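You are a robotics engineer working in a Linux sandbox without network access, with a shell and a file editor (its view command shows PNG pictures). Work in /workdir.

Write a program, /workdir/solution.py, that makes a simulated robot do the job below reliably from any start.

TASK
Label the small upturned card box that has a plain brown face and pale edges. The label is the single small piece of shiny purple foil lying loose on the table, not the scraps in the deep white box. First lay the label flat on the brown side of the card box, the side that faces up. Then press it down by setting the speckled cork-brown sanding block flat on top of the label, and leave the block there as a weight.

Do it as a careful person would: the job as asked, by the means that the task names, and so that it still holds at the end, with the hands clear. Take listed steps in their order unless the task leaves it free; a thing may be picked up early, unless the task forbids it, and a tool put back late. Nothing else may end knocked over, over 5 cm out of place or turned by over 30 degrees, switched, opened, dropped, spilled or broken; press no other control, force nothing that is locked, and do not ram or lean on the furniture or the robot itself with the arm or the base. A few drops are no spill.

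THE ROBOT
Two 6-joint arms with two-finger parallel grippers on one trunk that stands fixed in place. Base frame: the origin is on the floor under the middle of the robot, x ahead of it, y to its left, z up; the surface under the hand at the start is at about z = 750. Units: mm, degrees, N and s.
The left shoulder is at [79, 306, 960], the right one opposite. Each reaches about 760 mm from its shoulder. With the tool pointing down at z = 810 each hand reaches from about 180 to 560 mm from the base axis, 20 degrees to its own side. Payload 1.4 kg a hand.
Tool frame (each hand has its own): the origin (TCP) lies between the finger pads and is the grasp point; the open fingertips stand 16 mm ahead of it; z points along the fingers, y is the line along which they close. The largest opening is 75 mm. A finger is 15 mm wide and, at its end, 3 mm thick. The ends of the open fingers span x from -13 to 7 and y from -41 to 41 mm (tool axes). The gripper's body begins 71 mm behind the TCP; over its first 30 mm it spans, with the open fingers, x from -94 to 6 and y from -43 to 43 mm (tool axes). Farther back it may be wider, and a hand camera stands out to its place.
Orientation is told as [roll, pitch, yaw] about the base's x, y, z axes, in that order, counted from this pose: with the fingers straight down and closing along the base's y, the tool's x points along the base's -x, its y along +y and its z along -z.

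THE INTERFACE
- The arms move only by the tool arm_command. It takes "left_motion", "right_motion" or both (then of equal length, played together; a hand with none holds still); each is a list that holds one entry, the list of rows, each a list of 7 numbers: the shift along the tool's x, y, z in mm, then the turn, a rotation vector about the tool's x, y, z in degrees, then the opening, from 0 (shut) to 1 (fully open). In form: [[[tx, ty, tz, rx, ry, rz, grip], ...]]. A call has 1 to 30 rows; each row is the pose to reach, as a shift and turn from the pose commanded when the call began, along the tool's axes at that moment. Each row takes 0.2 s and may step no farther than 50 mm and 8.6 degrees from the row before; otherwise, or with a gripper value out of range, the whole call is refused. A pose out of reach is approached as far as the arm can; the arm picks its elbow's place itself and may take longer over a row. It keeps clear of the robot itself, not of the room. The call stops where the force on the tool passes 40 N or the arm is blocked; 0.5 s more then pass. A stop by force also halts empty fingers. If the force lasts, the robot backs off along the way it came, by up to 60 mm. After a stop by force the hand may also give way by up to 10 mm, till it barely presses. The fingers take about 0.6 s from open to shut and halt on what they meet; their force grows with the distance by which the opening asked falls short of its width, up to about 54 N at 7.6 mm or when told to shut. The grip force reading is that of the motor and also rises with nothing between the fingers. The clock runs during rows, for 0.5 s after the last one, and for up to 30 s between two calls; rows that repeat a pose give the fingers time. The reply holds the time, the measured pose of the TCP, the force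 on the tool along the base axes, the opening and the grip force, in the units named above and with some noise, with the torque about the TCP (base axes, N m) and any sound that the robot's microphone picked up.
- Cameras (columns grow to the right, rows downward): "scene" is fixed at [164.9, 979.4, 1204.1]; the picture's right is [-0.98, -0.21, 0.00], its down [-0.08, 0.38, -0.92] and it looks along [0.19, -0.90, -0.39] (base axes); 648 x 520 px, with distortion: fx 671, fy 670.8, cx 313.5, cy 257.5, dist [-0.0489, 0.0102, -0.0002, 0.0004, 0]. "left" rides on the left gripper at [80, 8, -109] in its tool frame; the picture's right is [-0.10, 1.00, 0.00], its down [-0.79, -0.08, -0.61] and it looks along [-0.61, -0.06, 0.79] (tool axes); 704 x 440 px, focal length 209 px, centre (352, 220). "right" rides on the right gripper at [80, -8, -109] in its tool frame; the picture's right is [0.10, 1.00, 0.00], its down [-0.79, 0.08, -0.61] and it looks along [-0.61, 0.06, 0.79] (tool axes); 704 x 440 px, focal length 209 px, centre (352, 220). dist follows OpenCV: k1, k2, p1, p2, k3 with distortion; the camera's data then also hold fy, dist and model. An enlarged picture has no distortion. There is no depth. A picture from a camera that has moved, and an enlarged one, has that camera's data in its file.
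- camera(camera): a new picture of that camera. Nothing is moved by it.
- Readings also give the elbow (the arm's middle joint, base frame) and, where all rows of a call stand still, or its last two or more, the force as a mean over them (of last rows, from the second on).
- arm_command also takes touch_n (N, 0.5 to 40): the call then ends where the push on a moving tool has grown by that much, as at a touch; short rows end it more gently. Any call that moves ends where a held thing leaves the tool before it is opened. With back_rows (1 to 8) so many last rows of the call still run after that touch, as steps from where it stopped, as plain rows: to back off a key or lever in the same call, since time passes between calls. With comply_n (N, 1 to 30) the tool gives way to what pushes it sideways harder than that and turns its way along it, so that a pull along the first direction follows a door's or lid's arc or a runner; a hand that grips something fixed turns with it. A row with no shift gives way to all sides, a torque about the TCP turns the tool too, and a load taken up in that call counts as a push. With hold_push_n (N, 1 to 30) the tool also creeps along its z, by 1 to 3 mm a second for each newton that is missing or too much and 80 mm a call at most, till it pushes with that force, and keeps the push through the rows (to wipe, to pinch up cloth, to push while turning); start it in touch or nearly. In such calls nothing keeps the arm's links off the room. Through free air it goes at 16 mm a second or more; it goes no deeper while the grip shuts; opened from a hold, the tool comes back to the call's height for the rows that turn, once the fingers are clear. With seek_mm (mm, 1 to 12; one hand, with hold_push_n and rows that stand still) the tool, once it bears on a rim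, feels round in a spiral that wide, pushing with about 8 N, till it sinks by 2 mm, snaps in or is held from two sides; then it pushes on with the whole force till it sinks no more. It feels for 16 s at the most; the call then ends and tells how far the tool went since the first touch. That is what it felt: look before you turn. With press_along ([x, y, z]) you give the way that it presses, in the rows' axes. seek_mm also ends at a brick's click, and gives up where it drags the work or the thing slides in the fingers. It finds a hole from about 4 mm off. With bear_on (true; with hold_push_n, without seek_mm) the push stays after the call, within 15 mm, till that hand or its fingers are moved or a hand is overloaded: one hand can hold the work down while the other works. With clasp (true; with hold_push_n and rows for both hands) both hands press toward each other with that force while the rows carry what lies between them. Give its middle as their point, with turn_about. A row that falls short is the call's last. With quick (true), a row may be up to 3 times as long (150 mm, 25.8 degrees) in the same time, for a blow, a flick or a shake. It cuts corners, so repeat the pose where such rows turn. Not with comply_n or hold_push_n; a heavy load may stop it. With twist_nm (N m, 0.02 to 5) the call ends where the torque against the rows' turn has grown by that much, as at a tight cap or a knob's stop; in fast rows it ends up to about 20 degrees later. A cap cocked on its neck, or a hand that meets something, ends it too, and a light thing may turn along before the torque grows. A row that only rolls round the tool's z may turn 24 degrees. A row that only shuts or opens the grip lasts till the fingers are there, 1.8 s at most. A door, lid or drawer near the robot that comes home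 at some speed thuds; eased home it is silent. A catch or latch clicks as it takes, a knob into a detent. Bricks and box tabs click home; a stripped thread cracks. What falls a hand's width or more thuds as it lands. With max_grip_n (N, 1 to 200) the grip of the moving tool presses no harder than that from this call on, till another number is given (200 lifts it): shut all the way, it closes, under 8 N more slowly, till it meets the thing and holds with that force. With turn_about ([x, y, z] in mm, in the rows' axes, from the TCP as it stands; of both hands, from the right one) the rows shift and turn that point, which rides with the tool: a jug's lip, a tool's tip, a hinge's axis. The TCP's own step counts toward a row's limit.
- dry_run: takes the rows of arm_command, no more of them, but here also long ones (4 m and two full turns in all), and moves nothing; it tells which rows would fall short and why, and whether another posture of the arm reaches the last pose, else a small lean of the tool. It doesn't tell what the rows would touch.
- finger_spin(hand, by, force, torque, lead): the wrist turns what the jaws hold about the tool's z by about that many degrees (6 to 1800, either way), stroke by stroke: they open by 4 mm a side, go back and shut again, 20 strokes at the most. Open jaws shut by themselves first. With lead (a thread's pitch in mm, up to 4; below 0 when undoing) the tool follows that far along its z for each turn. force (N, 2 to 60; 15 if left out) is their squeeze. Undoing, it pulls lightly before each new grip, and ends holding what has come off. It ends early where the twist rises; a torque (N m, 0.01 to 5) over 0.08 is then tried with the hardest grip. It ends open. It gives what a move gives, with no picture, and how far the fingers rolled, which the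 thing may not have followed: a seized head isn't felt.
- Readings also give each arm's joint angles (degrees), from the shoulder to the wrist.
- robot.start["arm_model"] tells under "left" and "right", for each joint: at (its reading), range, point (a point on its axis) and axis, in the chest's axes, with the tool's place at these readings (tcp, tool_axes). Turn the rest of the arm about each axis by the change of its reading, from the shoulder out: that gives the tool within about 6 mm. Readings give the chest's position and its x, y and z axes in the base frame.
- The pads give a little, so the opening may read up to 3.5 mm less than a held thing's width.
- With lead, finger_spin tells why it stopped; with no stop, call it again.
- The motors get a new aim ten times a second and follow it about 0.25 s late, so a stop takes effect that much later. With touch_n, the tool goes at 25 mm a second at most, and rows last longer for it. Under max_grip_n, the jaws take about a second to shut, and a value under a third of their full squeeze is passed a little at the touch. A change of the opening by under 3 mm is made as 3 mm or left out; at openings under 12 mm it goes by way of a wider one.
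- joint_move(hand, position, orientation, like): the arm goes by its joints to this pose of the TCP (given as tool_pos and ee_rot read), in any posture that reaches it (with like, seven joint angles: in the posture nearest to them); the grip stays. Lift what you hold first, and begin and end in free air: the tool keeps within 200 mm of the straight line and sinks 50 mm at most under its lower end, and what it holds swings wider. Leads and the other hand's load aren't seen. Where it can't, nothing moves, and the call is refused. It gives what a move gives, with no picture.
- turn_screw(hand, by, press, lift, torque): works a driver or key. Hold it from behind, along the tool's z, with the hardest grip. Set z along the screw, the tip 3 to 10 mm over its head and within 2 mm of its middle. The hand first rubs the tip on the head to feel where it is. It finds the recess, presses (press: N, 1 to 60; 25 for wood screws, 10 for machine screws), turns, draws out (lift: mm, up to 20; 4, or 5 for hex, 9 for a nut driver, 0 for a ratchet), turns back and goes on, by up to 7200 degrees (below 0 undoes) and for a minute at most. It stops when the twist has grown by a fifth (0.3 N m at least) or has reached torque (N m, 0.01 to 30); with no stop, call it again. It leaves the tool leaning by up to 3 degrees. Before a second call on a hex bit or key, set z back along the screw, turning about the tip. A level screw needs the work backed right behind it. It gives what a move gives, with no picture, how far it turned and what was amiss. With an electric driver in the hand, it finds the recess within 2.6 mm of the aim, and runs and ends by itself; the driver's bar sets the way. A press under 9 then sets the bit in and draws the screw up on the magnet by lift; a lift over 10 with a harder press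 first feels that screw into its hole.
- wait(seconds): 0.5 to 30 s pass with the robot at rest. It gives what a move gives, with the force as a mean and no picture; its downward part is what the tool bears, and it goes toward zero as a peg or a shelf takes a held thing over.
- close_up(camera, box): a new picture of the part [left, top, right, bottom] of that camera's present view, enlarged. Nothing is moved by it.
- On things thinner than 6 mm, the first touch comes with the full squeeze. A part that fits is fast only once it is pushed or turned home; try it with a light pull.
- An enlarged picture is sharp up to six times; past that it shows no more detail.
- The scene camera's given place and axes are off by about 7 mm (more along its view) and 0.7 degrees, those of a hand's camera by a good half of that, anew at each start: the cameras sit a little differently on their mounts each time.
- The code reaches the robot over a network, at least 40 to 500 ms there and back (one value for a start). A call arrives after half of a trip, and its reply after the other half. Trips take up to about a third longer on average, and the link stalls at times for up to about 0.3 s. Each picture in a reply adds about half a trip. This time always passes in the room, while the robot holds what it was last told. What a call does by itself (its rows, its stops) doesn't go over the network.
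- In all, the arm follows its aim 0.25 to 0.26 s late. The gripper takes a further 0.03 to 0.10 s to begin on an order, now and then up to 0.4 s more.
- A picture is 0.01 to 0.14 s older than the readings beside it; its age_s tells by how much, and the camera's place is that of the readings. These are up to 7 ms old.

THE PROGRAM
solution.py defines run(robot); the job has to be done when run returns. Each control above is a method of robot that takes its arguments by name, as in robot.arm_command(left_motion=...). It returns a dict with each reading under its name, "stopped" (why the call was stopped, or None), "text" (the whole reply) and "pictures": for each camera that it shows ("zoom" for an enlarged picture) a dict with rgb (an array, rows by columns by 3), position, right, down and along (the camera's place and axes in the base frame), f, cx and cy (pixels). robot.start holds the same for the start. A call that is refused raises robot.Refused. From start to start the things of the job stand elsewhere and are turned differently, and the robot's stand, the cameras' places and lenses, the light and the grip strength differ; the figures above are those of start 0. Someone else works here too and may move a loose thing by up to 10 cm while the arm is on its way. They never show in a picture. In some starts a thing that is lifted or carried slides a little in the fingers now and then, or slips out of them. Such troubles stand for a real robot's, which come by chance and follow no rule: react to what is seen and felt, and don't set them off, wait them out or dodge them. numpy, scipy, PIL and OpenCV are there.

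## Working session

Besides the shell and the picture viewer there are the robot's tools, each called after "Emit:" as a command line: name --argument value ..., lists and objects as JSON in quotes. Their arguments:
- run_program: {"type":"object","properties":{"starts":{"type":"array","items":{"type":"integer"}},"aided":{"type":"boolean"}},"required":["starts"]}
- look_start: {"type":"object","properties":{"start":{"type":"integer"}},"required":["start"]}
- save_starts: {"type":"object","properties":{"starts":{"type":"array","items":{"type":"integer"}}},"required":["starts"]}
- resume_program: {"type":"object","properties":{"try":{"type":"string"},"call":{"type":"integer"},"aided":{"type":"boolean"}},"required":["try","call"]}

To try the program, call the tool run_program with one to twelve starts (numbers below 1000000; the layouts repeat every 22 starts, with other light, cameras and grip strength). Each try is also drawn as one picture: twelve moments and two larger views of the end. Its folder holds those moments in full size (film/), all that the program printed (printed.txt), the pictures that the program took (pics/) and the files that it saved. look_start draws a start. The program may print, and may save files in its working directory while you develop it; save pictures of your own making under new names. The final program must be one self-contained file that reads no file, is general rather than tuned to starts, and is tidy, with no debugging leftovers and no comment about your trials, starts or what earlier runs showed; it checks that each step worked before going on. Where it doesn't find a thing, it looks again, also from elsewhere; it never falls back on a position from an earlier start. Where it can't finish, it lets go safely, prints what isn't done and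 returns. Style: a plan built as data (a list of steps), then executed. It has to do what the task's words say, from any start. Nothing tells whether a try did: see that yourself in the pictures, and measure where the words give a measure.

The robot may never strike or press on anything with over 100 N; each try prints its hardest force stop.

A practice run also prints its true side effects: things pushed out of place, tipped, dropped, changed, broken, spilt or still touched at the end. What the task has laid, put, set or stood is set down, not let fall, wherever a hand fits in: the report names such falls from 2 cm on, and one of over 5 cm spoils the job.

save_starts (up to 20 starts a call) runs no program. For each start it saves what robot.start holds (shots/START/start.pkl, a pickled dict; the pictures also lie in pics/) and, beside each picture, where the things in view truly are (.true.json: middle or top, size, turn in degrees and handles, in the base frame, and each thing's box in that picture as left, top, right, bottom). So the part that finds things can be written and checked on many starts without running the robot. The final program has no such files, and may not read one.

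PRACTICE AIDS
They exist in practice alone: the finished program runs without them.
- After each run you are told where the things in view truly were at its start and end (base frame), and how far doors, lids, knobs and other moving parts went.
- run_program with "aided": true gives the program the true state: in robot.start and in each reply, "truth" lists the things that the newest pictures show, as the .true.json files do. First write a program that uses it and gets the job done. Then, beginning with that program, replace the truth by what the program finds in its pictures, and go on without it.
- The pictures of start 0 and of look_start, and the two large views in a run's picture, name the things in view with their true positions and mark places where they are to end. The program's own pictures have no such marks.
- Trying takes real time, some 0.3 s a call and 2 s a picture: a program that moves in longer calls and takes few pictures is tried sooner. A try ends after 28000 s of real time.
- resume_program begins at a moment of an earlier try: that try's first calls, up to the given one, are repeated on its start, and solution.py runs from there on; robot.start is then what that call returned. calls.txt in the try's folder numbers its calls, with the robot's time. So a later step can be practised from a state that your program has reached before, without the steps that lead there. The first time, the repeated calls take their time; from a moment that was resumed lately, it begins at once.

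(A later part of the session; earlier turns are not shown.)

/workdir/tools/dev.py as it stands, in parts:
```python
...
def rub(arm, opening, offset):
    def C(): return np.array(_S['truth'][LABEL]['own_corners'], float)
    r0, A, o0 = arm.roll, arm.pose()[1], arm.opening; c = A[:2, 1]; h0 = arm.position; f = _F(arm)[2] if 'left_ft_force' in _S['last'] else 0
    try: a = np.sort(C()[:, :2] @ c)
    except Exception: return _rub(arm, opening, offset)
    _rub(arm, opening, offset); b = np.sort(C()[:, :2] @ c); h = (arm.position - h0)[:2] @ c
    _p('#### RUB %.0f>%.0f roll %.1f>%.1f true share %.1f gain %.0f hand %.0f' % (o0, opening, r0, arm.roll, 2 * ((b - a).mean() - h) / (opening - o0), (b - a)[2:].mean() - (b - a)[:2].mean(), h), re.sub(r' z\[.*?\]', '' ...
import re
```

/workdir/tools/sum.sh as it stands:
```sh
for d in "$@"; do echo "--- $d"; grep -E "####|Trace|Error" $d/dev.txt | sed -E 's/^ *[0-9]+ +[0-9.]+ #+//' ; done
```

Emit:
run_program --starts '[66,70,73,76,77,80,81,85]' --aided true

```text
start 66: the program ran to its end; ended at 376 s after 202 calls; force stops 0; side effects: none; picture: runs/046_start66/film.png
truly, at the start (base frame, mm): offcut of foil middle [325.0, 205.0, 754.0], its own corners [[283.0, 211.0, 761.0], [306.0, 169.0, 754.0], [367.0, 200.0, 756.0], [342.0, 241.0, 760.0]], 100% lying open; upturned card box middle [425.0, 447.0, 784.0], turned -60.0 degrees; sanding block middle [284.0, 40.0, 765.0], turned -77.0 degrees; free end of the tape middle [283.0, -178.0, 828.0], slid to 0.0 (shut 0.0, open 45.0); tape roll middle [367.0, -176.0, 808.0], turned to 0.0 degrees (shut 0.0, open 360.0); red tape dispenser middle [355.0, -176.0, 798.0], turned -89.0 degrees; wooden pot middle [440.0, 188.0, 758.0],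 turned -50.0 degrees; wooden pot lid middle [557.0, 12.0, 782.0], turned -108.0 degrees; swivel lid middle [498.0, 343.0, 780.0], turned to 128.7 degrees (shut 0.0, open 135.0); wooden pot middle [555.0, -9.0, 779.0], turned -115.0 degrees; wooden pot lid middle [553.0, -42.0, 774.0], turned -87.0 degrees; wooden pot middle [498.0, 278.0, 761.0], turned -80.0 degrees; wooden box middle [500.0, 255.0, 763.0], turned -86.0 degrees; wooden pot middle [547.0, -55.0, 762.0], turned -142.0 degrees; small patterned box middle [332.0, -247.0, 758.0], turned -92.0 degrees; wooden pot middle [552.0, -77.0, 780.0], turned -95.0 degrees
truly, at the end (base frame, mm): upturned card box middle [426.0, 449.0, 784.0], turned -59.0 degrees; sanding block middle [426.0, 447.0, 834.0], turned 23.0 degrees; free end of the tape middle [283.0, -178.0, 828.0], slid to 0.0 (shut 0.0, open 45.0); red gift box lid middle [336.0, -366.0, 783.0], turned -93.0 degrees; small patterned box middle [332.0, -247.0, 758.0], turned -92.0 degrees; offcut of foil middle [511.0, -316.0, 933.0], its own corners [[472.0, -277.0, 920.0], [499.0, -371.0, 932.0], [552.0, -355.0, 946.0], [526.0, -263.0, 927.0]], 100% lying open; tape roll middle [367.0, -176.0, 808.0], turned to 0.0 degrees (shut 0.0, open 360.0); ball of spoilt foil middle [499.0, -256.0, 910.0], turned 98.0 degrees; red tape dispenser middle [355.0, -176.0, 798.0], turned -89.0 degrees; ball of spoilt foil middle [548.0, -243.0, 910.0], turned 51.0 degrees; swivel lid middle [498.0, 343.0, 780.0], turned to 128.7 degrees (shut 0.0, open 135.0); wooden pot middle [440.0, 188.0, 758.0], turned -50.0 degrees; wooden box middle [319.0, 630.0, 846.0], turned 159.0 degrees; lattice lid middle [365.0, -568.0, 784.0], turned to -0.0 degrees (shut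 0.0, open 100.0); wooden pot middle [498.0, 278.0, 761.0], turned -80.0 degrees; wooden box middle [500.0, 255.0, 763.0], turned -86.0 degrees
truly, parts that move: free end of the tape slides from 0 (shut) to 45 (open) mm: 0 at the start, 0 to 0 on the way, 0 at the end; tape roll turns from 0 (shut) to 360 (open) degrees: 0 at the start, 0 to 0 on the way, 0 at the end; swivel lid turns from 0 (shut) to 135 (open) degrees: 128.7 at the start, 128.7 to 128.7 on the way, 128.7 at the end; swivel lid turns from 0 (shut) to 135 (open) degrees: 128.7 at the start, 128.7 to 128.7 on the way, 128.7 at the end; swivel lid turns from 0 (shut) to 135 (open) degrees: -0 at the start, -0 to -0 on the way, -0 at the end; swivel lid turns from 0 (shut) to 135 (open) degrees: 0 at the start, 0 to 0 on the way, 0 at the end; swivel lid turns from 0 (shut) to 135 (open) degrees: 0 at the start, 0 to 0 on the way, 0 at the end; swivel lid turns from 0 (shut) to 135 (open) degrees: -0 at the start, -0 to -0 on the way, -0 at the end
pick up the block: the sanding block has gone from under the hand
Done: the label lies on the box, under the sanding block.

start 70: the program ran to its end; ended at 192 s after 96 calls; force stops 0; side effects: none; picture: runs/046_start70/film.png
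truly, at the start (base frame, mm): offcut of foil middle [325.0, 5.0, 754.0], its own corners [[283.0, 11.0, 761.0], [306.0, -31.0, 754.0], [367.0, 0.0, 756.0], [342.0, 41.0, 760.0]], 100% lying open; upturned card box middle [363.0, 238.0, 784.0], turned 142.0 degrees; sanding block middle [276.0, -87.0, 765.0], turned -80.0 degrees; wooden pot middle [440.0, -12.0, 758.0], turned -50.0 degrees; swivel lid middle [497.0, 143.0, 780.0], turned to 128.7 degrees (shut 0.0, open 135.0); wooden pot middle [498.0, 78.0, 761.0], turned -80.0 degrees; free end of the tape middle [283.0, -378.0, 828.0], slid to 0.0 (shut 0.0, open 45.0); wooden box middle [500.0, 55.0, 763.0], turned -86.0 degrees; tape roll middle [367.0, -376.0, 808.0], turned to 0.0 degrees (shut 0.0, open 360.0); wooden pot lid middle [557.0, -188.0, 782.0], turned -108.0 degrees; wooden box middle [319.0, 430.0, 846.0], turned 159.0 degrees; red tape dispenser middle [355.0, -376.0, 798.0], turned -89.0 degrees; swivel lid middle [323.0, 446.0, 851.0], turned to -0.0 degrees (shut 0.0, open 135.0); wooden pot middle [586.0, -200.0, 783.0], turned 123.0 degrees; wooden pot lid middle [584.0, -227.0, 774.0], turned -86.0 degrees; wooden pot lid middle [583.0, -264.0, 776.0], turned -90.0 degrees
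truly, at the end (base frame, mm): upturned card box middle [363.0, 238.0, 784.0], turned 142.0 degrees; sanding block middle [360.0, 227.0, 834.0], turned 40.0 degrees; free end of the tape middle [283.0, -378.0, 828.0], slid to 0.0 (shut 0.0, open 45.0); wooden box middle [319.0, 430.0, 846.0], turned 159.0 degrees; swivel lid middle [323.0, 446.0, 851.0], turned to -0.0 degrees (shut 0.0, open 135.0); tape roll middle [367.0, -376.0, 808.0], turned to 0.0 degrees (shut 0.0, open 360.0); swivel lid middle [256.0, 462.0, 810.0], turned to -0.0 degrees (shut 0.0, open 135.0); wooden box middle [257.0, 478.0, 809.0], turned 169.0 degrees; swivel lid middle [258.0, 496.0, 809.0], turned to 0.0 degrees (shut 0.0, open 135.0); wooden box middle [360.0, 477.0, 823.0], turned -70.0 degrees; red tape dispenser middle [355.0, -376.0, 798.0], turned -89.0 degrees; swivel lid middle [290.0, 521.0, 827.0], turned to -0.0 degrees (shut 0.0, open 135.0); wooden box middle [259.0, 512.0, 809.0], turned 173.0 degrees; wooden box middle [306.0, 523.0, 827.0], turned -82.0 degrees; swivel lid middle [311.0, 564.0, 881.0], turned to 0.0 degrees (shut 0.0, open 135.0); swivel lid middle [447.0, 456.0, 866.0], turned to -0.0 degrees (shut 0.0, open 135.0)
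truly, parts that move: swivel lid turns from 0 (shut) to 135 (open) degrees: 128.7 at the start, 128.7 to 128.7 on the way, 128.7 at the end; free end of the tape slides from 0 (shut) to 45 (open) mm: 0 at the start, 0 to 0 on the way, 0 at the end; tape roll turns from 0 (shut) to 360 (open) degrees: 0 at the start, 0 to 0 on the way, 0 at the end; swivel lid turns from 0 (shut) to 135 (open) degrees: -0 at the start, -0 to -0 on the way, -0 at the end; swivel lid turns from 0 (shut) to 135 (open) degrees: -0 at the start, -0 to -0 on the way, -0 at the end; swivel lid turns from 0 (shut) to 135 (open) degrees: -0 at the start, -0 to -0 on the way, -0 at the end; swivel lid turns from 0 (shut) to 135 (open) degrees: 128.7 at the start, 128.7 to 128.7 on the way, 128.7 at the end; swivel lid turns from 0 (shut) to 135 (open) degrees: 0 at the start, 0 to 0 on the way, 0 at the end
pick up the label: the fingertips slid over the label
Done: the label lies on the box, under the sanding block.

start 73: the program ran to its end; ended at 410 s after 227 calls; force stops 0; side effects: none; picture: runs/046_start73/film.png
truly, at the start (base frame, mm): offcut of foil middle [325.0, 205.0, 754.0], its own corners [[283.0, 211.0, 761.0], [306.0, 169.0, 754.0], [367.0, 200.0, 756.0], [342.0, 241.0, 760.0]], 100% lying open; upturned card box middle [301.0, 296.0, 784.0], turned -75.0 degrees; sanding block middle [433.0, 61.0, 765.0], turned -20.0 degrees; free end of the tape middle [283.0, -178.0, 828.0], slid to 0.0 (shut 0.0, open 45.0); tape roll middle [367.0, -176.0, 808.0], turned to 0.0 degrees (shut 0.0, open 360.0); red tape dispenser middle [355.0, -176.0, 798.0], turned -89.0 degrees; wooden pot middle [440.0, 188.0, 758.0], turned -50.0 degrees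; swivel lid middle [498.0, 343.0, 780.0], turned to 128.7 degrees (shut 0.0, open 135.0); wooden pot lid middle [557.0, 12.0, 782.0], turned -108.0 degrees; wooden pot middle [498.0, 278.0, 761.0], turned -80.0 degrees; wooden pot middle [555.0, -9.0, 779.0], turned -115.0 degrees; wooden pot middle [549.0, 16.0, 762.0], turned 8.0 degrees; wooden box middle [500.0, 255.0, 763.0], turned -86.0 degrees; small patterned box middle [332.0, -247.0, 758.0], turned -92.0 degrees; wooden pot middle [586.0, 0.0, 783.0], turned 123.0 degrees; wooden box middle [319.0, 630.0, 846.0], turned 159.0 degrees
truly, at the end (base frame, mm): upturned card box middle [303.0, 298.0, 784.0], turned -74.0 degrees; sanding block middle [311.0, 297.0, 834.0], turned -5.0 degrees; red gift box lid middle [336.0, -366.0, 783.0], turned -93.0 degrees; free end of the tape middle [283.0, -178.0, 828.0], slid to 0.0 (shut 0.0, open 45.0); ball of spoilt foil middle [476.0, -291.0, 903.0], turned -58.0 degrees; small patterned box middle [332.0, -247.0, 758.0], turned -92.0 degrees; offcut of foil middle [511.0, -316.0, 933.0], its own corners [[472.0, -277.0, 920.0], [499.0, -371.0, 932.0], [552.0, -355.0, 946.0], [526.0, -263.0, 927.0]], 100% lying open; tape roll middle [367.0, -176.0, 808.0], turned to 0.0 degrees (shut 0.0, open 360.0); ball of spoilt foil middle [499.0, -256.0, 910.0], turned 98.0 degrees; red tape dispenser middle [355.0, -176.0, 798.0], turned -89.0 degrees; ball of spoilt foil middle [549.0, -352.0, 910.0], turned -27.0 degrees; offcut of foil middle [553.0, -385.0, 932.0], its own corners [[503.0, -369.0, 933.0], [519.0, -421.0, 938.0], [603.0, -399.0, 938.0], [587.0, -348.0, 932.0]], 100% lying open; ball of spoilt foil middle [548.0, -243.0, 910.0], turned 51.0 degrees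; swivel lid middle [498.0, 343.0, 780.0], turned to 128.7 degrees (shut 0.0, open 135.0); wooden pot middle [440.0, 188.0, 758.0], turned -50.0 degrees; wooden box middle [319.0, 630.0, 846.0], turned 159.0 degrees
truly, parts that move: free end of the tape slides from 0 (shut) to 45 (open) mm: 0 at the start, 0 to 0 on the way, 0 at the end; tape roll turns from 0 (shut) to 360 (open) degrees: 0 at the start, 0 to 0 on the way, 0 at the end; swivel lid turns from 0 (shut) to 135 (open) degrees: 128.7 at the start, 128.7 to 128.7 on the way, 128.7 at the end; swivel lid turns from 0 (shut) to 135 (open) degrees: 128.7 at the start, 128.7 to 128.7 on the way, 128.7 at the end; swivel lid turns from 0 (shut) to 135 (open) degrees: -0 at the start, -0 to -0 on the way, -0 at the end
pick up the block: the left arm was stopped: stopped in row 6 (left hand): the held thing left the tool; the commanded pose is now the measured one
recover: the sanding block is not in the hand
Done: the label lies on the box, under the sanding block.

start 76: the program ran to its end; ended at 648 s after 402 calls; force stops 0; side effects: none; picture: runs/046_start76/film.png
truly, at the start (base frame, mm): offcut of foil middle [325.0, 205.0, 754.0], its own corners [[283.0, 211.0, 761.0], [306.0, 169.0, 754.0], [367.0, 200.0, 756.0], [342.0, 241.0, 760.0]], 100% lying open; upturned card box middle [387.0, 345.0, 784.0], turned -107.0 degrees; sanding block middle [343.0, 82.0, 765.0], turned 80.0 degrees; swivel lid middle [498.0, 343.0, 780.0], turned to 128.7 degrees (shut 0.0, open 135.0); free end of the tape middle [283.0, -178.0, 828.0], slid to 0.0 (shut 0.0, open 45.0); wooden box middle [319.0, 630.0, 846.0], turned 159.0 degrees; swivel lid middle [323.0, 646.0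, 851.0], turned to -0.0 degrees (shut 0.0, open 135.0); tape roll middle [367.0, -176.0, 808.0], turned to 0.0 degrees (shut 0.0, open 360.0); swivel lid middle [447.0, 656.0, 866.0], turned to -0.0 degrees (shut 0.0, open 135.0); wooden pot middle [498.0, 278.0, 761.0], turned -80.0 degrees; wooden box middle [447.0, 656.0, 849.0], turned -157.0 degrees; red tape dispenser middle [355.0, -176.0, 798.0], turned -89.0 degrees; wooden box middle [500.0, 255.0, 763.0], turned -86.0 degrees; wooden box middle [360.0, 677.0, 823.0], turned -70.0 degrees; swivel lid middle [444.0, 653.0, 785.0], turned to 0.0 degrees (shut 0.0, open 135.0); swivel lid middle [538.0, 632.0, 833.0], turned to 0.0 degrees (shut 0.0, open 135.0)
truly, at the end (base frame, mm): upturned card box middle [385.0, 364.0, 784.0], turned -107.0 degrees; sanding block middle [387.0, 373.0, 834.0], turned 173.0 degrees; red gift box lid middle [336.0, -366.0, 783.0], turned -93.0 degrees; free end of the tape middle [283.0, -178.0, 828.0], slid to 0.0 (shut 0.0, open 45.0); small patterned box middle [332.0, -247.0, 758.0], turned -92.0 degrees; offcut of foil middle [511.0, -316.0, 933.0], its own corners [[472.0, -277.0, 920.0], [499.0, -371.0, 932.0], [552.0, -355.0, 946.0], [526.0, -263.0, 927.0]], 100% lying open; tape roll middle [367.0, -176.0, 808.0], turned to 0.0 degrees (shut 0.0, open 360.0); ball of spoilt foil middle [499.0, -256.0, 910.0], turned 98.0 degrees; red tape dispenser middle [355.0, -176.0, 798.0], turned -89.0 degrees; ball of spoilt foil middle [548.0, -243.0, 910.0], turned 51.0 degrees; swivel lid middle [498.0, 343.0, 780.0], turned to 128.5 degrees (shut 0.0, open 135.0); wooden box middle [319.0, 630.0, 846.0], turned 159.0 degrees; lattice lid middle [365.0, -568.0, 784.0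], turned to -0.0 degrees (shut 0.0, open 100.0); wooden pot middle [440.0, 188.0, 758.0], turned -50.0 degrees; wooden pot middle [499.0, 277.0, 761.0], turned -80.0 degrees; swivel lid middle [323.0, 646.0, 851.0], turned to -0.0 degrees (shut 0.0, open 135.0)
truly, parts that move: swivel lid turns from 0 (shut) to 135 (open) degrees: 128.7 at the start, 128.5 to 128.7 on the way, 128.5 at the end; free end of the tape slides from 0 (shut) to 45 (open) mm: 0 at the start, 0 to 0 on the way, 0 at the end; swivel lid turns from 0 (shut) to 135 (open) degrees: -0 at the start, -0 to -0 on the way, -0 at the end; tape roll turns from 0 (shut) to 360 (open) degrees: 0 at the start, 0 to 0 on the way, 0 at the end; swivel lid turns from 0 (shut) to 135 (open) degrees: -0 at the start, -0 to -0 on the way, -0 at the end; swivel lid turns from 0 (shut) to 135 (open) degrees: 0 at the start, 0 to 0 on the way, 0 at the end; swivel lid turns from 0 (shut) to 135 (open) degrees: 0 at the start, 0 to 0 on the way, 0 at the end; swivel lid turns from 0 (shut) to 135 (open) degrees: 128.7 at the start, 128.5 to 128.7 on the way, 128.5 at the end
Done: the label lies on the box, under the sanding block.

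start 77: the program ran to its end; ended at 211 s after 134 calls; force stops 0; side effects: none; picture: runs/046_start77/film.png
truly, at the start (base frame, mm): offcut of foil middle [375.0, 55.0, 754.0], its own corners [[333.0, 61.0, 761.0], [356.0, 19.0, 754.0], [417.0, 50.0, 756.0], [392.0, 91.0, 760.0]], 100% lying open; upturned card box middle [323.0, 273.0, 784.0], turned -3.0 degrees; sanding block middle [416.0, -98.0, 765.0], turned -73.0 degrees; swivel lid middle [547.0, 193.0, 780.0], turned to 128.7 degrees (shut 0.0, open 135.0); wooden pot middle [490.0, 38.0, 758.0], turned -50.0 degrees; wooden pot middle [548.0, 128.0, 761.0], turned -80.0 degrees; wooden box middle [550.0, 105.0, 763.0], turned -86.0 degrees; free end of the tape middle [333.0, -328.0, 828.0], slid to 0.0 (shut 0.0, open 45.0); wooden box middle [369.0, 480.0, 846.0], turned 159.0 degrees; tape roll middle [417.0, -326.0, 808.0], turned to 0.0 degrees (shut 0.0, open 360.0); swivel lid middle [373.0, 496.0, 851.0], turned to -0.0 degrees (shut 0.0, open 135.0); red tape dispenser middle [405.0, -326.0, 798.0], turned -89.0 degrees; swivel lid middle [306.0, 512.0, 810.0], turned to -0.0 degrees (shut 0.0, open 135.0); swivel lid middle [497.0, 506.0, 866.0], turned to -0.0 degrees (shut 0.0, open 135.0); wooden pot middle [636.0, -150.0, 783.0], turned 123.0 degrees; wooden box middle [497.0, 506.0, 849.0], turned -157.0 degrees
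truly, at the end (base frame, mm): upturned card box middle [323.0, 273.0, 784.0], turned -3.0 degrees; sanding block middle [328.0, 271.0, 834.0], turned -104.0 degrees; free end of the tape middle [333.0, -328.0, 828.0], slid to 0.0 (shut 0.0, open 45.0); wooden box middle [369.0, 480.0, 846.0], turned 159.0 degrees; swivel lid middle [373.0, 496.0, 851.0], turned to -0.0 degrees (shut 0.0, open 135.0); tape roll middle [417.0, -326.0, 808.0], turned to 0.0 degrees (shut 0.0, open 360.0); swivel lid middle [306.0, 512.0, 810.0], turned to -0.0 degrees (shut 0.0, open 135.0); red tape dispenser middle [405.0, -326.0, 798.0], turned -89.0 degrees; wooden box middle [307.0, 528.0, 809.0], turned 169.0 degrees; small patterned box middle [382.0, -397.0, 758.0], turned -92.0 degrees; red gift box lid middle [386.0, -516.0, 783.0], turned -93.0 degrees; offcut of foil middle [561.0, -466.0, 933.0], its own corners [[522.0, -427.0, 920.0], [549.0, -521.0, 932.0], [602.0, -505.0, 946.0], [576.0, -413.0, 927.0]], 100% lying open; ball of spoilt foil middle [547.0, -495.0, 911.0], turned -74.0 degrees; ball of spoilt foil middle [566.0, -543.0, 910.0], turned 67.0 degrees; swivel lid middle [547.0, 193.0, 780.0], turned to 128.7 degrees (shut 0.0, open 135.0); ball of spoilt foil middle [598.0, -502.0, 910.0], turned -27.0 degrees
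truly, parts that move: swivel lid turns from 0 (shut) to 135 (open) degrees: 128.7 at the start, 128.7 to 128.7 on the way, 128.7 at the end; free end of the tape slides from 0 (shut) to 45 (open) mm: 0 at the start, 0 to 0 on the way, 0 at the end; tape roll turns from 0 (shut) to 360 (open) degrees: 0 at the start, 0 to 0 on the way, 0 at the end; swivel lid turns from 0 (shut) to 135 (open) degrees: -0 at the start, -0 to -0 on the way, -0 at the end; swivel lid turns from 0 (shut) to 135 (open) degrees: -0 at the start, -0 to -0 on the way, -0 at the end; swivel lid turns from 0 (shut) to 135 (open) degrees: -0 at the start, -0 to -0 on the way, -0 at the end; swivel lid turns from 0 (shut) to 135 (open) degrees: 128.7 at the start, 128.7 to 128.7 on the way, 128.7 at the end; swivel lid turns from 0 (shut) to 135 (open) degrees: -0 at the start, -0 to -0 on the way, -0 at the end
Done: the label lies on the box, under the sanding block.

start 80: the program ran to its end; ended at 189 s after 117 calls; force stops 0; side effects: none; picture: runs/046_start80/film.png
truly, at the start (base frame, mm): offcut of foil middle [375.0, 155.0, 754.0], its own corners [[333.0, 161.0, 761.0], [356.0, 119.0, 754.0], [417.0, 150.0, 756.0], [392.0, 191.0, 760.0]], 100% lying open; upturned card box middle [335.0, 264.0, 784.0], turned 93.0 degrees; sanding block middle [349.0, -8.0, 765.0], turned -86.0 degrees; free end of the tape middle [333.0, -228.0, 828.0], slid to 0.0 (shut 0.0, open 45.0); tape roll middle [417.0, -226.0, 808.0], turned to 0.0 degrees (shut 0.0, open 360.0); red tape dispenser middle [405.0, -226.0, 798.0], turned -88.0 degrees; swivel lid middle [547.0, 293.0, 780.0], turned to 128.7 degrees (shut 0.0, open 135.0); wooden pot middle [490.0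, 138.0, 758.0], turned -50.0 degrees; small patterned box middle [382.0, -297.0, 758.0], turned -92.0 degrees; wooden box middle [369.0, 580.0, 846.0], turned 159.0 degrees; wooden pot middle [548.0, 228.0, 761.0], turned -80.0 degrees; wooden box middle [550.0, 205.0, 763.0], turned -86.0 degrees; swivel lid middle [373.0, 596.0, 851.0], turned to -0.0 degrees (shut 0.0, open 135.0); ball of spoilt foil middle [549.0, -306.0, 910.0], turned 98.0 degrees; swivel lid middle [306.0, 612.0, 810.0], turned to -0.0 degrees (shut 0.0, open 135.0); wooden pot middle [636.0, -50.0, 783.0], turned 123.0 degrees
truly, at the end (base frame, mm): upturned card box middle [336.0, 265.0, 784.0], turned 93.0 degrees; sanding block middle [336.0, 271.0, 834.0], turned 0.0 degrees; free end of the tape middle [333.0, -228.0, 828.0], slid to 0.0 (shut 0.0, open 45.0); red gift box lid middle [386.0, -416.0, 783.0], turned -93.0 degrees; tape roll middle [417.0, -226.0, 808.0], turned to 0.0 degrees (shut 0.0, open 360.0); small patterned box middle [382.0, -297.0, 758.0], turned -92.0 degrees; red tape dispenser middle [405.0, -226.0, 798.0], turned -88.0 degrees; wooden box middle [369.0, 580.0, 846.0], turned 159.0 degrees; swivel lid middle [373.0, 596.0, 851.0], turned to -0.0 degrees (shut 0.0, open 135.0); swivel lid middle [547.0, 293.0, 780.0], turned to 128.7 degrees (shut 0.0, open 135.0); swivel lid middle [497.0, 606.0, 866.0], turned to -0.0 degrees (shut 0.0, open 135.0); lattice lid middle [415.0, -618.0, 784.0], turned to -0.0 degrees (shut 0.0, open 100.0); wooden box middle [497.0, 606.0, 849.0], turned -157.0 degrees; wooden pot middle [490.0, 138.0, 758.0], turned -50.0 degrees; wooden pot middle [548.0, 228.0, 761.0], turned -80.0 degrees; ribbon reel middle [583.0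, -318.0, 774.0], turned -90.0 degrees
truly, parts that move: free end of the tape slides from 0 (shut) to 45 (open) mm: 0 at the start, 0 to 0 on the way, 0 at the end; tape roll turns from 0 (shut) to 360 (open) degrees: 0 at the start, 0 to 0 on the way, 0 at the end; swivel lid turns from 0 (shut) to 135 (open) degrees: 128.7 at the start, 128.7 to 128.7 on the way, 128.7 at the end; swivel lid turns from 0 (shut) to 135 (open) degrees: -0 at the start, -0 to -0 on the way, -0 at the end; swivel lid turns from 0 (shut) to 135 (open) degrees: -0 at the start, -0 to -0 on the way, -0 at the end; swivel lid turns from 0 (shut) to 135 (open) degrees: 128.7 at the start, -0 to 128.7 on the way, -0 at the end; swivel lid turns from 0 (shut) to 135 (open) degrees: -0 at the start, -0 to -0 on the way, -0 at the end; lattice lid turns from 0 (shut) to 100 (open) degrees: -0 at the start, -0 to -0 on the way, -0 at the end
Done: the label lies on the box, under the sanding block.

start 81: the program ran to its end; ended at 254 s after 137 calls; force stops 0; side effects: none; picture: runs/046_start81/film.png
truly, at the start (base frame, mm): offcut of foil middle [375.0, 155.0, 754.0], its own corners [[333.0, 161.0, 761.0], [356.0, 119.0, 754.0], [417.0, 150.0, 756.0], [392.0, 191.0, 760.0]], 100% lying open; upturned card box middle [423.0, 387.0, 784.0], turned -43.0 degrees; sanding block middle [447.0, -29.0, 765.0], turned 63.0 degrees; free end of the tape middle [333.0, -228.0, 828.0], slid to 0.0 (shut 0.0, open 45.0); tape roll middle [417.0, -226.0, 808.0], turned to 0.0 degrees (shut 0.0, open 360.0); red tape dispenser middle [405.0, -226.0, 798.0], turned -89.0 degrees; wooden pot middle [490.0, 138.0, 758.0], turned -50.0 degrees; swivel lid middle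 [548.0, 293.0, 780.0], turned to 128.7 degrees (shut 0.0, open 135.0); wooden pot middle [548.0, 228.0, 761.0], turned -80.0 degrees; wooden box middle [550.0, 205.0, 763.0], turned -86.0 degrees; wooden box middle [369.0, 580.0, 846.0], turned 159.0 degrees; small patterned box middle [382.0, -297.0, 758.0], turned -92.0 degrees; swivel lid middle [373.0, 596.0, 851.0], turned to -0.0 degrees (shut 0.0, open 135.0); wooden pot lid middle [607.0, -38.0, 782.0], turned -108.0 degrees; wooden pot middle [599.0, -34.0, 762.0], turned 8.0 degrees; wooden pot middle [605.0, -59.0, 779.0], turned -115.0 degrees
truly, at the end (base frame, mm): upturned card box middle [423.0, 387.0, 784.0], turned -43.0 degrees; sanding block middle [424.0, 377.0, 834.0], turned 39.0 degrees; free end of the tape middle [333.0, -228.0, 828.0], slid to 0.0 (shut 0.0, open 45.0); red gift box lid middle [386.0, -416.0, 783.0], turned -93.0 degrees; tape roll middle [417.0, -226.0, 808.0], turned to 0.0 degrees (shut 0.0, open 360.0); small patterned box middle [382.0, -297.0, 758.0], turned -92.0 degrees; red tape dispenser middle [405.0, -226.0, 798.0], turned -89.0 degrees; wooden box middle [369.0, 580.0, 846.0], turned 159.0 degrees; swivel lid middle [373.0, 596.0, 851.0], turned to -0.0 degrees (shut 0.0, open 135.0); swivel lid middle [306.0, 612.0, 810.0], turned to -0.0 degrees (shut 0.0, open 135.0); wooden box middle [307.0, 628.0, 809.0], turned 169.0 degrees; swivel lid middle [548.0, 293.0, 780.0], turned to 128.7 degrees (shut 0.0, open 135.0); swivel lid middle [308.0, 646.0, 809.0], turned to 0.0 degrees (shut 0.0, open 135.0); wooden box middle [410.0, 627.0, 823.0], turned -70.0 degrees; wooden box middle [309.0, 662.0, 809.0], turned 173.0 degrees; swivel lid middle [340.0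, 671.0, 827.0], turned to -0.0 degrees (shut 0.0, open 135.0)
truly, parts that move: free end of the tape slides from 0 (shut) to 45 (open) mm: 0 at the start, 0 to 0 on the way, 0 at the end; tape roll turns from 0 (shut) to 360 (open) degrees: 0 at the start, 0 to 0 on the way, 0 at the end; swivel lid turns from 0 (shut) to 135 (open) degrees: 128.7 at the start, 128.7 to 128.7 on the way, 128.7 at the end; swivel lid turns from 0 (shut) to 135 (open) degrees: -0 at the start, -0 to -0 on the way, -0 at the end; swivel lid turns from 0 (shut) to 135 (open) degrees: -0 at the start, -0 to -0 on the way, -0 at the end; swivel lid turns from 0 (shut) to 135 (open) degrees: 128.7 at the start, -0 to 128.7 on the way, -0 at the end; swivel lid turns from 0 (shut) to 135 (open) degrees: -0 at the start, -0 to -0 on the way, -0 at the end; swivel lid turns from 0 (shut) to 135 (open) degrees: 0 at the start, 0 to 0 on the way, 0 at the end
pick up the block: the sanding block has gone from under the hand
Done: the label lies on the box, under the sanding block.

start 85: the program ran to its end; ended at 162 s after 90 calls; force stops 0; side effects: none; picture: runs/046_start85/film.png
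truly, at the start (base frame, mm): offcut of foil middle [375.0, 155.0, 754.0], its own corners [[333.0, 161.0, 761.0], [356.0, 119.0, 754.0], [417.0, 150.0, 756.0], [392.0, 191.0, 760.0]], 100% lying open; upturned card box middle [401.0, 424.0, 784.0], turned 161.0 degrees; sanding block middle [327.0, -25.0, 765.0], turned 159.0 degrees; wooden box middle [369.0, 580.0, 846.0], turned 159.0 degrees; swivel lid middle [373.0, 596.0, 851.0], turned to -0.0 degrees (shut 0.0, open 135.0); swivel lid middle [306.0, 612.0, 810.0], turned to -0.0 degrees (shut 0.0, open 135.0); wooden box middle [410.0, 627.0, 823.0], turned -70.0 degrees; wooden box middle [307.0, 628.0, 809.0], turned 169.0 degrees; swivel lid middle [497.0, 606.0, 866.0], turned to -0.0 degrees (shut 0.0, open 135.0); swivel lid middle [547.0, 293.0, 780.0], turned to 128.7 degrees (shut 0.0, open 135.0); wooden box middle [497.0, 606.0, 849.0], turned -157.0 degrees; swivel lid middle [308.0, 646.0, 809.0], turned to 0.0 degrees (shut 0.0, open 135.0); swivel lid middle [340.0, 671.0, 827.0], turned to -0.0 degrees (shut 0.0, open 135.0); swivel lid middle [493.0, 603.0, 785.0], turned to 0.0 degrees (shut 0.0, open 135.0); wooden box middle [309.0, 662.0, 809.0], turned 173.0 degrees; wooden pot middle [490.0, 138.0, 758.0], turned -50.0 degrees
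truly, at the end (base frame, mm): upturned card box middle [401.0, 424.0, 784.0], turned 161.0 degrees; sanding block middle [407.0, 430.0, 834.0], turned -132.0 degrees; free end of the tape middle [333.0, -228.0, 828.0], slid to 0.0 (shut 0.0, open 45.0); red gift box lid middle [386.0, -416.0, 783.0], turned -93.0 degrees; tape roll middle [417.0, -226.0, 808.0], turned to 0.0 degrees (shut 0.0, open 360.0); small patterned box middle [382.0, -297.0, 758.0], turned -92.0 degrees; ball of spoilt foil middle [526.0, -340.0, 903.0], turned -58.0 degrees; red tape dispenser middle [405.0, -226.0, 798.0], turned -88.0 degrees; ball of spoilt foil middle [549.0, -306.0, 910.0], turned 98.0 degrees; wooden box middle [369.0, 580.0, 846.0], turned 160.0 degrees; ball of spoilt foil middle [547.0, -394.0, 911.0], turned -74.0 degrees; offcut of foil middle [562.0, -366.0, 933.0], its own corners [[522.0, -327.0, 920.0], [549.0, -421.0, 932.0], [602.0, -405.0, 946.0], [576.0, -313.0, 927.0]], 100% lying open; swivel lid middle [373.0, 596.0, 851.0], turned to 0.0 degrees (shut 0.0, open 135.0); pressed wad of spoilt foil middle [547.0, -395.0, 871.0], turned 158.0 degrees; ball of spoilt foil middle [570.0, -353.0, 911.0], turned -168.0 degrees; swivel lid middle [306.0, 612.0, 810.0], turned to 0.0 degrees (shut 0.0, open 135.0)
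truly, parts that move: swivel lid turns from 0 (shut) to 135 (open) degrees: -0 at the start, -0 to -0 on the way, -0 at the end; swivel lid turns from 0 (shut) to 135 (open) degrees: -0 at the start, -0 to -0 on the way, 0 at the end; swivel lid turns from 0 (shut) to 135 (open) degrees: -0 at the start, -0 to -0 on the way, -0 at the end; swivel lid turns from 0 (shut) to 135 (open) degrees: 128.7 at the start, 128.7 to 128.7 on the way, 128.7 at the end; swivel lid turns from 0 (shut) to 135 (open) degrees: 0 at the start, 0 to 0.1 on the way, 0.1 at the end; swivel lid turns from 0 (shut) to 135 (open) degrees: -0 at the start, -0 to -0 on the way, -0 at the end; swivel lid turns from 0 (shut) to 135 (open) degrees: 0 at the start, 0 to 0 on the way, 0 at the end; free end of the tape slides from 0 (shut) to 45 (open) mm: 0 at the start, 0 to 0 on the way, 0 at the end
pick up the block: the sanding block has gone from under the hand
Done: the label lies on the box, under the sanding block.
```

```bash
cd /workdir && sh tools/sum.sh runs/046_* | grep -E "^---|END|RESYNC|!!!|Error|smoo|>0 " | sed -E 's/ z\[[^]]*\]//; s/ ft\[.*//; s/true share//' | cut -c1-135; echo; sh tools/sum.sh runs/046_start76 | grep -E "RUB|withdrawn foil" | sed -E 's/ z\[[^]]*\]//; s/ ft\[.*//; s/true share//' | cut -c1-125
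```

```text
--- runs/046_start66
 RUB 28>0 roll -0.6>-0.8  -0.1 gain -22 hand 3 foil[328, 207, 754] L48/40 W48/32 y28 o0.67
 smoo foil[428, 448, 821] L64/53 W49/49 y23 o0.96 
!!!!! pick up the block Setback('the sanding block has gone from under the hand') foil[428, 448, 821] L64/53 W49/49 y23 o0.96
 END t376 foil[429, 448, 819] L63/55 W50/50 y21 o0.98 card[426.0, 449.0, 784.0] y-59.0
--- runs/046_start70
 RUB 28>0 roll -0.6>-1.0  -0.7 gain -2 hand -1 foil[333, 10, 753] L65/63 W46/48 y28 o1.00
!!!!! pick up the label Setback('the fingertips slid over the label') foil[327, 8, 753] L65/64 W46/47 y29 o1.00
 RUB 28>0 roll -1.0>-1.3  -0.3 gain -15 hand 1 foil[330, 11, 754] L48/51 W48/42 y30 o0.77
 smoo foil[359, 228, 821] L55/60 W50/50 y39 o0.95 
 END t191 foil[359, 229, 819] L57/60 W49/50 y37 o0.96 card[363.0, 238.0, 784.0] y142.0
--- runs/046_start73
 RUB 28>0 roll -0.6>-0.7  0.1 gain -28 hand 3 foil[325, 207, 755] L40/34 W47/43 y24 o0.64
 smoo foil[310, 301, 822] L51/59 W49/47 y-9 o0.85 
!!!!! pick up the block Setback('the left arm was stopped: stopped in row 6 (left hand): the held thing left the tool; the commanded po
 END t410 foil[311, 302, 819] L49/61 W49/49 y-8 o0.84 card[303.0, 298.0, 784.0] y-74.0
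--- runs/046_start76
 RUB 28>0 roll -0.6>-0.5  0.4 gain -40 hand 1 foil[325, 205, 757] L28/26 W50/49 y10 o0.49
 smoo foil[388, 370, 823] L49/42 W48/48 y86 o0.66 
 END t648 foil[388, 372, 819] L52/45 W49/49 y91 o0.76 card[385.0, 364.0, 784.0] y-107.0
--- runs/046_start77
 RUB 28>0 roll -0.6>-0.9  -0.3 gain -20 hand 0 foil[377, 57, 753] L48/43 W46/47 y23 o0.79
 smoo foil[327, 269, 822] L59/52 W50/49 y79 o0.94 
 END t211 foil[325, 270, 819] L68/63 W50/49 y79 o1.00 card[323.0, 273.0, 784.0] y-3.0
--- runs/046_start80
 RUB 28>0 roll -0.6>-0.8  -0.2 gain -23 hand -0 foil[377, 156, 755] L43/43 W48/31 y29 o0.67
 smoo foil[336, 271, 822] L69/61 W49/49 y1 o1.00 
 END t189 foil[337, 271, 819] L69/63 W50/49 y1 o1.00 card[336.0, 265.0, 784.0] y93.0
--- runs/046_start81
 RUB 28>0 roll -0.6>-0.7  0.0 gain -21 hand 2 foil[378, 154, 755] L48/31 W46/24 y14 o0.56
 smoo foil[429, 377, 822] L66/52 W47/44 y36 o0.93 
!!!!! pick up the block Setback('the sanding block has gone from under the hand') foil[429, 377, 822] L66/52 W47/44 y36 o0.93
 END t254 foil[429, 377, 819] L67/54 W49/48 y36 o0.96 card[423.0, 387.0, 784.0] y-43.0
--- runs/046_start85
 RUB 28>0 roll -0.6>-0.8  -0.2 gain -22 hand 1 foil[378, 158, 754] L48/41 W48/35 y29 o0.70
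 smoo foil[407, 429, 822] L62/61 W49/47 y51 o1.00 
!!!!! pick up the block Setback('the sanding block has gone from under the hand') foil[407, 429, 822] L62/61 W49/47 y51 o1.00
 END t162 foil[408, 429, 819] L67/59 W49/49 y54 o1.00 card[401.0, 424.0, 784.0] y161.0

 RUB 28>0 roll -0.6>-0.5  0.4 gain -40 hand 1 foil[325, 205, 757] L28/26 W50/49 y10 o0.49
 RUB 12>36 roll -0.5>0.1  1.1 gain 1 hand -10 foil[387, 349, 826] L34/33 W49/48 y147 o0.58
   withdrawn foil[386, 349, 826] L35/32 W48/48 y147 o0.59
 RUB 14>34 roll 0.1>-0.2  -0.9 gain 1 hand 1 foil[408, 349, 826] L22/29 W49/47 y137 o0.51
   withdrawn foil[404, 349, 826] L30/32 W48/48 y144 o0.55
   withdrawn foil[393, 342, 826] L28/30 W48/47 y132 o0.55
 RUB 14>34 roll -0.2>-0.7  -1.0 gain -1 hand 1 foil[411, 328, 827] L19/20 W49/48 y130 o0.52
   withdrawn foil[408, 329, 827] L31/27 W49/48 y129 o0.52
   withdrawn foil[394, 348, 826] L31/27 W49/48 y123 o0.53
 RUB 14>34 roll -0.7>-1.3  -1.0 gain 0 hand 1 foil[415, 339, 826] L23/28 W49/46 y115 o0.46
   withdrawn foil[413, 339, 826] L31/30 W49/48 y124 o0.51
   withdrawn foil[389, 342, 826] L28/29 W49/47 y115 o0.54
 RUB 14>34 roll -1.3>-1.8  -1.0 gain 0 hand 0 foil[402, 327, 825] L26/27 W48/48 y116 o0.52
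   withdrawn foil[401, 328, 826] L30/30 W48/47 y114 o0.54
   withdrawn foil[394, 346, 826] L30/30 W49/48 y108 o0.51
 RUB 14>34 roll -1.8>-1.9  -0.5 gain -1 hand -3 foil[411, 334, 824] L29/32 W48/47 y87 o0.52
   withdrawn foil[411, 334, 825] L28/32 W47/48 y88 o0.52
   withdrawn foil[390, 347, 825] L27/29 W47/48 y83 o0.47
 RUB 14>34 roll -1.9>-2.5  -0.9 gain 0 hand 3 foil[391, 332, 825] L26/29 W48/48 y82 o0.51
   withdrawn foil[390, 331, 825] L27/29 W47/48 y81 o0.48
   withdrawn foil[391, 337, 825] L26/29 W47/47 y75 o0.48
   withdrawn foil[389, 350, 825] L26/28 W47/47 y62 o0.50
 RUB 14>34 roll -2.5>-2.9  -0.6 gain -2 hand -0 foil[393, 333, 826] L29/34 W47/45 y41 o0.54
   withdrawn foil[392, 333, 826] L29/33 W46/45 y40 o0.51
   withdrawn foil[405, 347, 826] L28/35 W42/47 y98 o0.51
   withdrawn foil[380, 372, 825] L32/37 W42/46 y91 o0.59
 RUB 26>46 roll -2.9>-3.0  -1.0 gain 1 hand 0 foil[372, 375, 824] L37/41 W43/46 y87 o0.58
   withdrawn foil[371, 376, 824] L38/41 W43/45 y86 o0.59
   withdrawn foil[383, 370, 824] L40/41 W43/45 y87 o0.60
 RUB 23>43 roll -3.0>-2.9  0.3 gain 4 hand 2 foil[391, 372, 823] L43/41 W48/47 y84 o0.71
   withdrawn foil[391, 372, 824] L42/40 W47/48 y85 o0.71
 RUB 21>41 roll -2.9>-2.4  0.9 gain -1 hand -8 foil[389, 371, 823] L48/40 W48/49 y87 o0.67
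   withdrawn foil[388, 370, 823] L49/42 W48/48 y86 o0.66
```

View /workdir/runs/046_start76/film.png

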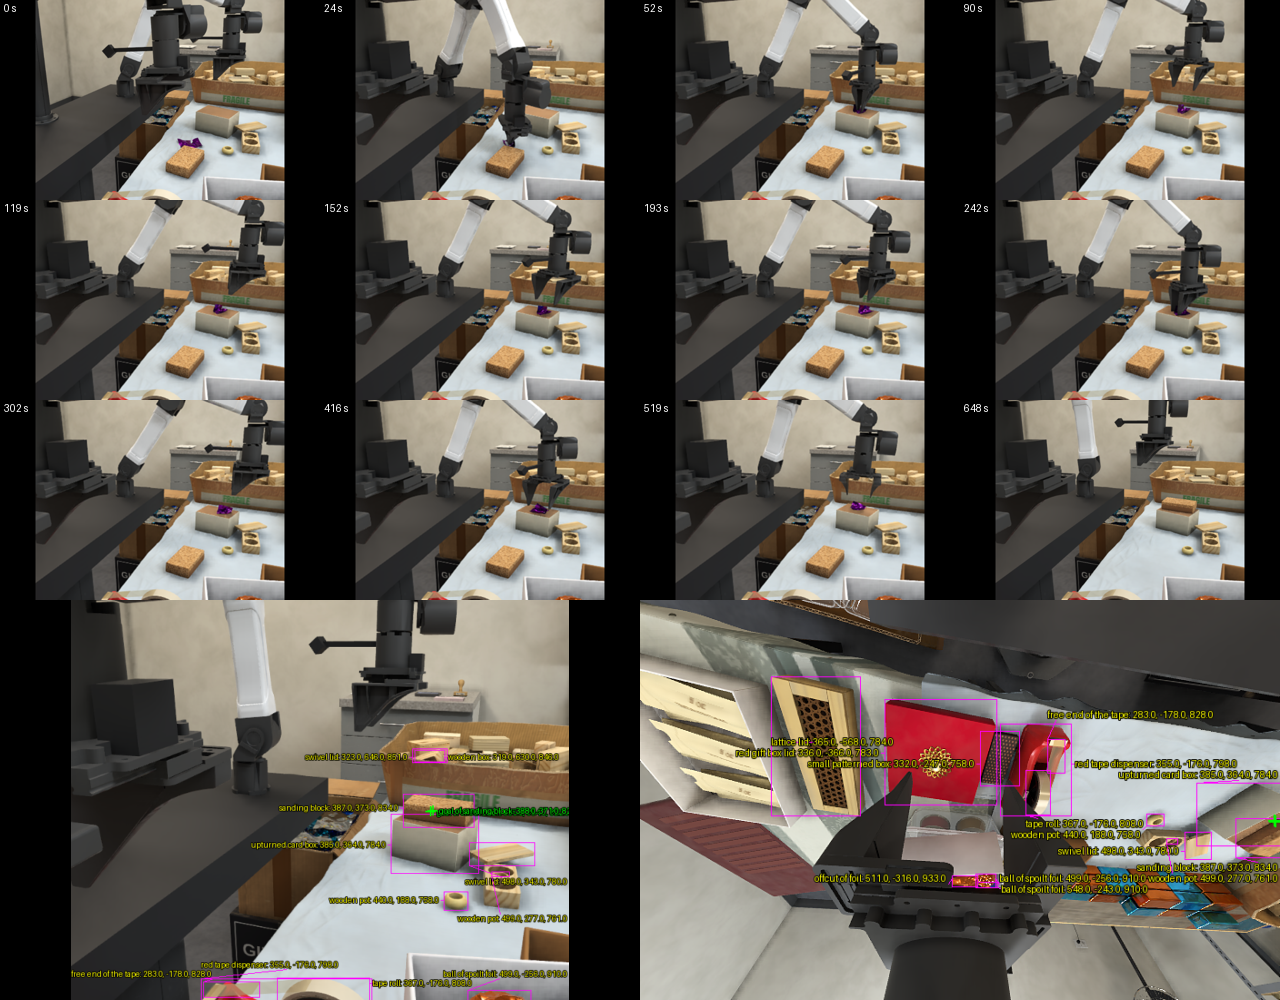

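```bash
cd /workdir && cat tools/vw.py; sed -n 1,42p runs/046_start76/dev.txt | cut -c1-200
```

```text
# vw.py run n1 n2 ... : montage of the hand pictures taken at these call numbers
import sys,pickle,cv2,numpy as np
def load(d): return pickle.load(open(d+'/dev.pkl','rb'))
if __name__=='__main__':
    ims=[];D=None
    for a in sys.argv[1:]:
        if not a.isdigit(): D=load(a);name=a[5:];continue
        for v in D['views']:
            if v['n']==int(a):
                im=np.ascontiguousarray(v['pic']['rgb'][...,::-1]); cv2.putText(im,f"{name} {a} {v['side']}",(5,18),0,0.55,(0,255,255),1,cv2.LINE_AA); ims.append(im)
    if len(ims)%2: ims.append(ims[0]*0)
    cv2.imwrite('/workdir/view/a.png',np.vstack([np.hstack(ims[i:i+2]) for i in range(0,len(ims),2)]))
  0   0.0 r LOOK  card[15.9 -3.3 -1.8] sand[ 6.8 -5.6 -2.3] labe[ 9.7 -4.1 -3. ] len68 o0.96 | b [-1.8 -2.9 -0.1] sd [ 0.5  0.4  2.7] tw0.0 m [ 3.1 -0.3 -4.8] 1 
  0   0.0 l LOOK  card[-1.4 -0.7  0.3] sand[  0.1 -11.9   1.3] labe[-2.5 -5.5  1.5] len71 o1.02 | b [-2.9  0.  -0.6] sd [ 0.5  0.5  2. ] tw0.0 m [ 2.5 -0.4 -3.8] 1 
  0   0.0 ===== find the card box
  1   2.9 r move [291.9 -55.4 975. ] y0 p0 v36 err [ 0.8 -1.4 -1.2] dy0.2 F [-0.6 -0.3 -2.3] w75.1 
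  2   6.2 r move [ 260. -330.  975.] y0 p0 v36 err [-1.3 -1.  -0.3] dy0.1 F [ 2.7  0.8 -0.5] w75.1 
  3   7.9 l move [ 410.4  347.7  889. ] y8 p0 v36 err [ 0.1 -0.9 -0.7] dy0.0 F [-4.9  0.1 -1.8] w75.1 
  4   7.9 l LOOK  card[-1.7 -1.9 -0.3] sand[-1.9 -7.7  0.5]  | b [-2.7 -0.1  0.7] sd [ 0.4  0.5  1.2] tw-0.1 m [ 2.5 -0.4 -3.8] 1 
  4   7.9 ===== pick up the label
  5  11.1 l move [ 345.8  190.5  864. ] y-21 p0 v36 err [-0.2  2.   0.3] dy-0.1 F [ 4.2 -0.5 -0.2] w75.1 
  6  11.1 l LOOK  card[-0.4  1.8 -0.2] sand[-0.6 -3.2  0.4] labe[-2.   0.3 -0.6] len70 o1.01 | b [-2.1 -0.5  3.2] sd [ 0.3  0.4  1.2] tw-0.2 m [ 2.4 -0.4 -3.8] 2 
  7  14.4 l move [ 323.   205.3  864. ] y-64 p0 v36 err [ 0.8 -0.4  0.4] dy-0.0 F [ 3.4 -1.6 -0.2] w75.1 
  8  16.7 l move [ 323.   205.3  771. ] y-64 p0 v22 err [-0.  -0.2 -0.9] dy-0.1 F [ 0.1  0.   2. ] w75.1 
  9  16.7 l LOOK  labe[-1.3  2.2  1.8] len71 o1.03 | b [-2.1 -0.5  3.2] sd [ 0.3  0.4  1.2] tw-0.2 m [ 2.4 -0.4 -3.8] 3 
 10  18.7 l grip 28.0 w 27.8 F 1.4 [ 321.5  205.6  768.9] foil[325, 205, 754] L66/68 W48/48 y27 z[7, 0, 2, 6] o1.00 sand[343.0, 82.0, 765.0] y80.0 ft[750.0, 780.0]
 11  20.9 l move [ 323.7  207.2  747. ] y-61 p0 v5 err [-1.1 -0.2  7.5] dy0.0 F [-3.8  0.4  9.3] w27.8 
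 11  20.9    learn_height [-2.  -0.5 -0.3]
 12  24.2 l grip 0.0 w 1.4 F 9.6 [ 322.3  208.1  751.1] foil[325, 205, 757] L28/26 W50/49 y10 z[0, 3, 11, 23] o0.49 sand[343.0, 82.0, 765.0] y80.0 ft[750.0, 780.0]
 13  24.2 #### RUB 28>0 roll -0.6>-0.5 true share 0.4 gain -40 hand 1 foil[325, 205, 757] L28/26 W50/49 y10 o0.49
 14  26.7 l move [ 322.1  209.7  771.1] y-61 p0 v5 err [ 0.6 -1.   0.4] dy0.0 F [ 0.5 -0.4 -1.6] w1.4 foil[326, 206, 776] L34/30 W49/47 y13 z[0, 2, 9, 22] o0.59
 15  29.0 l move [ 322.6  208.7  865.1] y-61 p0 v22 err [-0.7  0.4 -1.1] dy-0.1 F [ 0.5  0.2 -2.1] w1.4 foil[325, 207, 868] L34/30 W49/47 y13 z[0, 2, 9, 22] o0.59
 16  29.0 l LOOK  card[ 0.1  3.3 -0.2]  | b [-1.6 -0.6  0. ] sd [ 0.2  0.4  1. ] tw-0.2 m [ 2.4 -0.4 -3.8] 3 hold [-3.3  1.4] 1.1
 16  29.0 #### pick foil[325, 207, 868] L34/30 W49/47 y13 z[0, 2, 9, 22] o0.59 
 16  29.0 ===== lay the label on the box
 18  38.6 l move [ 394.4  372.2  889. ] y72 p0 v22 err [-0.6 -1.1 -1.1] dy-0.4 F [-1.4 -1.   0.1] w1.1 foil[393, 374, 894] L34/31 W49/48 y144 z[0, 3, 9, 22] o0.57
 19  38.6 l LOOK  card[ 0.6 -0.2  0.1]  | b [-1.8 -0.4  1.9] sd [ 0.3  0.5  0.4] tw-0.3 m [ 2.4 -0.4 -3.8] 3 hold [-1.   1.4] 1.1
 20  42.0 l move [ 389.2  345.3  850.1] y73 p0 v10 err [ 1.   0.3  1.1] dy-0.3 F [ 2.4  2.6  0.9] w1.1 foil[389, 351, 855] L35/30 W49/48 y146 z[0, 3, 8, 21] o0.60
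 21  42.0 l LOOK  card[ 1.  -1.6 -0.2]  | b [-1.8 -0.4  1.5] sd [ 0.3  0.6  0.3] tw-0.3 m [ 2.4 -0.4 -3.8] 3 hold [-1.   1.5] 1.1
 22  46.0 l move [ 389.2  345.4  815.8] y73 p0 v5 err [ 0.1  1.1  3.5] dy0.1 F [ 0.6  1.   5.1] w1.1 foil[390, 350, 826] L29/27 W48/48 y146 z[0, 2, 11, 22] o0.53
 23  47.2 l move [ 389.3  346.5  813.3] y73 p0 v5 err [-0.  -0.1  5.6] dy-0.5 F [-0.7  0.3  7. ] w1.1 foil[390, 349, 826] L29/27 W49/48 y146 z[0, 1, 11, 22] o0.52
 24  48.7 l grip 12.0 w 11.6 F 8.1 [ 392.5  345.4  819.1] foil[389, 349, 825] L34/33 W49/48 y147 z[0, 3, 12, 24] o0.56 sand[343.0, 82.0, 765.0] y80.0 ft[750.0, 780.0]
 25  50.4 l move [ 392.5  345.4  806.7] y73 p0 v5 err [ 0.6 -1.3 12. ] dy-0.0 F [-3.7  1.1 11.6] w11.6 
 26  52.3 l move [ 393.1  344.1  804.2] y73 p0 v5 err [ 0.3 -0.4 14.5] dy-0.0 F [-2.9  1.4 11.4] w11.6 
 28  54.4 l grip 36.0 w 36.2 F 10.4 [ 402.2  341.   819.4] foil[387, 349, 826] L34/33 W49/48 y147 z[0, 2, 9, 22] o0.58 sand[343.0, 82.0, 765.0] y80.0 ft[750.0, 780.0]
 29  54.4 #### RUB 12>36 roll -0.5>0.1 true share 1.1 gain 1 hand -10 foil[387, 349, 826] L34/33 W49/48 y147 o0.58
 30  56.6 l move [ 404.1  340.6  833.7] y73 p0 v5 err [-0.3 -0.3 -0.2] dy0.0 F [-4.3 -0.2 -1.1] w36.2 
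 31  58.1 l move [ 403.8  340.2  864. ] y73 p0 v22 err [-0.1  0.7  0.5] dy0.1 F [-1.9 -1.  -2.1] w36.2 
 32  59.5 l grip 75.0 w 75.1 F -0.7 [ 404.1  340.4  864.6] foil[386, 349, 826] L35/32 W48/48 y147 z[0, 5, 11, 23] o0.59 sand[343.0, 82.0, 765.0] y80.0 ft[750.0, 780.0]
 32  59.5 ####   withdrawn foil[386, 349, 826] L35/32 W48/48 y147 z[0, 5, 11, 23] o0.59
 33  60.8 l move [ 394.7  368.8  895. ] y73 p0 v36 err [ 1.7  1.7 -1.4] dy0.0 F [-0.3 -0.7 -2.8] w75.1 
 34  60.8 l LOOK  card[ 1.3 -0.1 -0. ] labe[ 3.5 -0.7 11. ]^ len37 o0.55 | b [-1.7 -0.9  2.1] sd [ 0.4  0.5  0.4] tw-0.3 m [ 2.4 -0.4 -3.9] 4 
 34  60.8 #### lay  foil[386, 349, 826] L35/32 W48/48 y147 z[0, 5, 11, 23] o0.59 
 34  60.8 ===== smooth the label out
```

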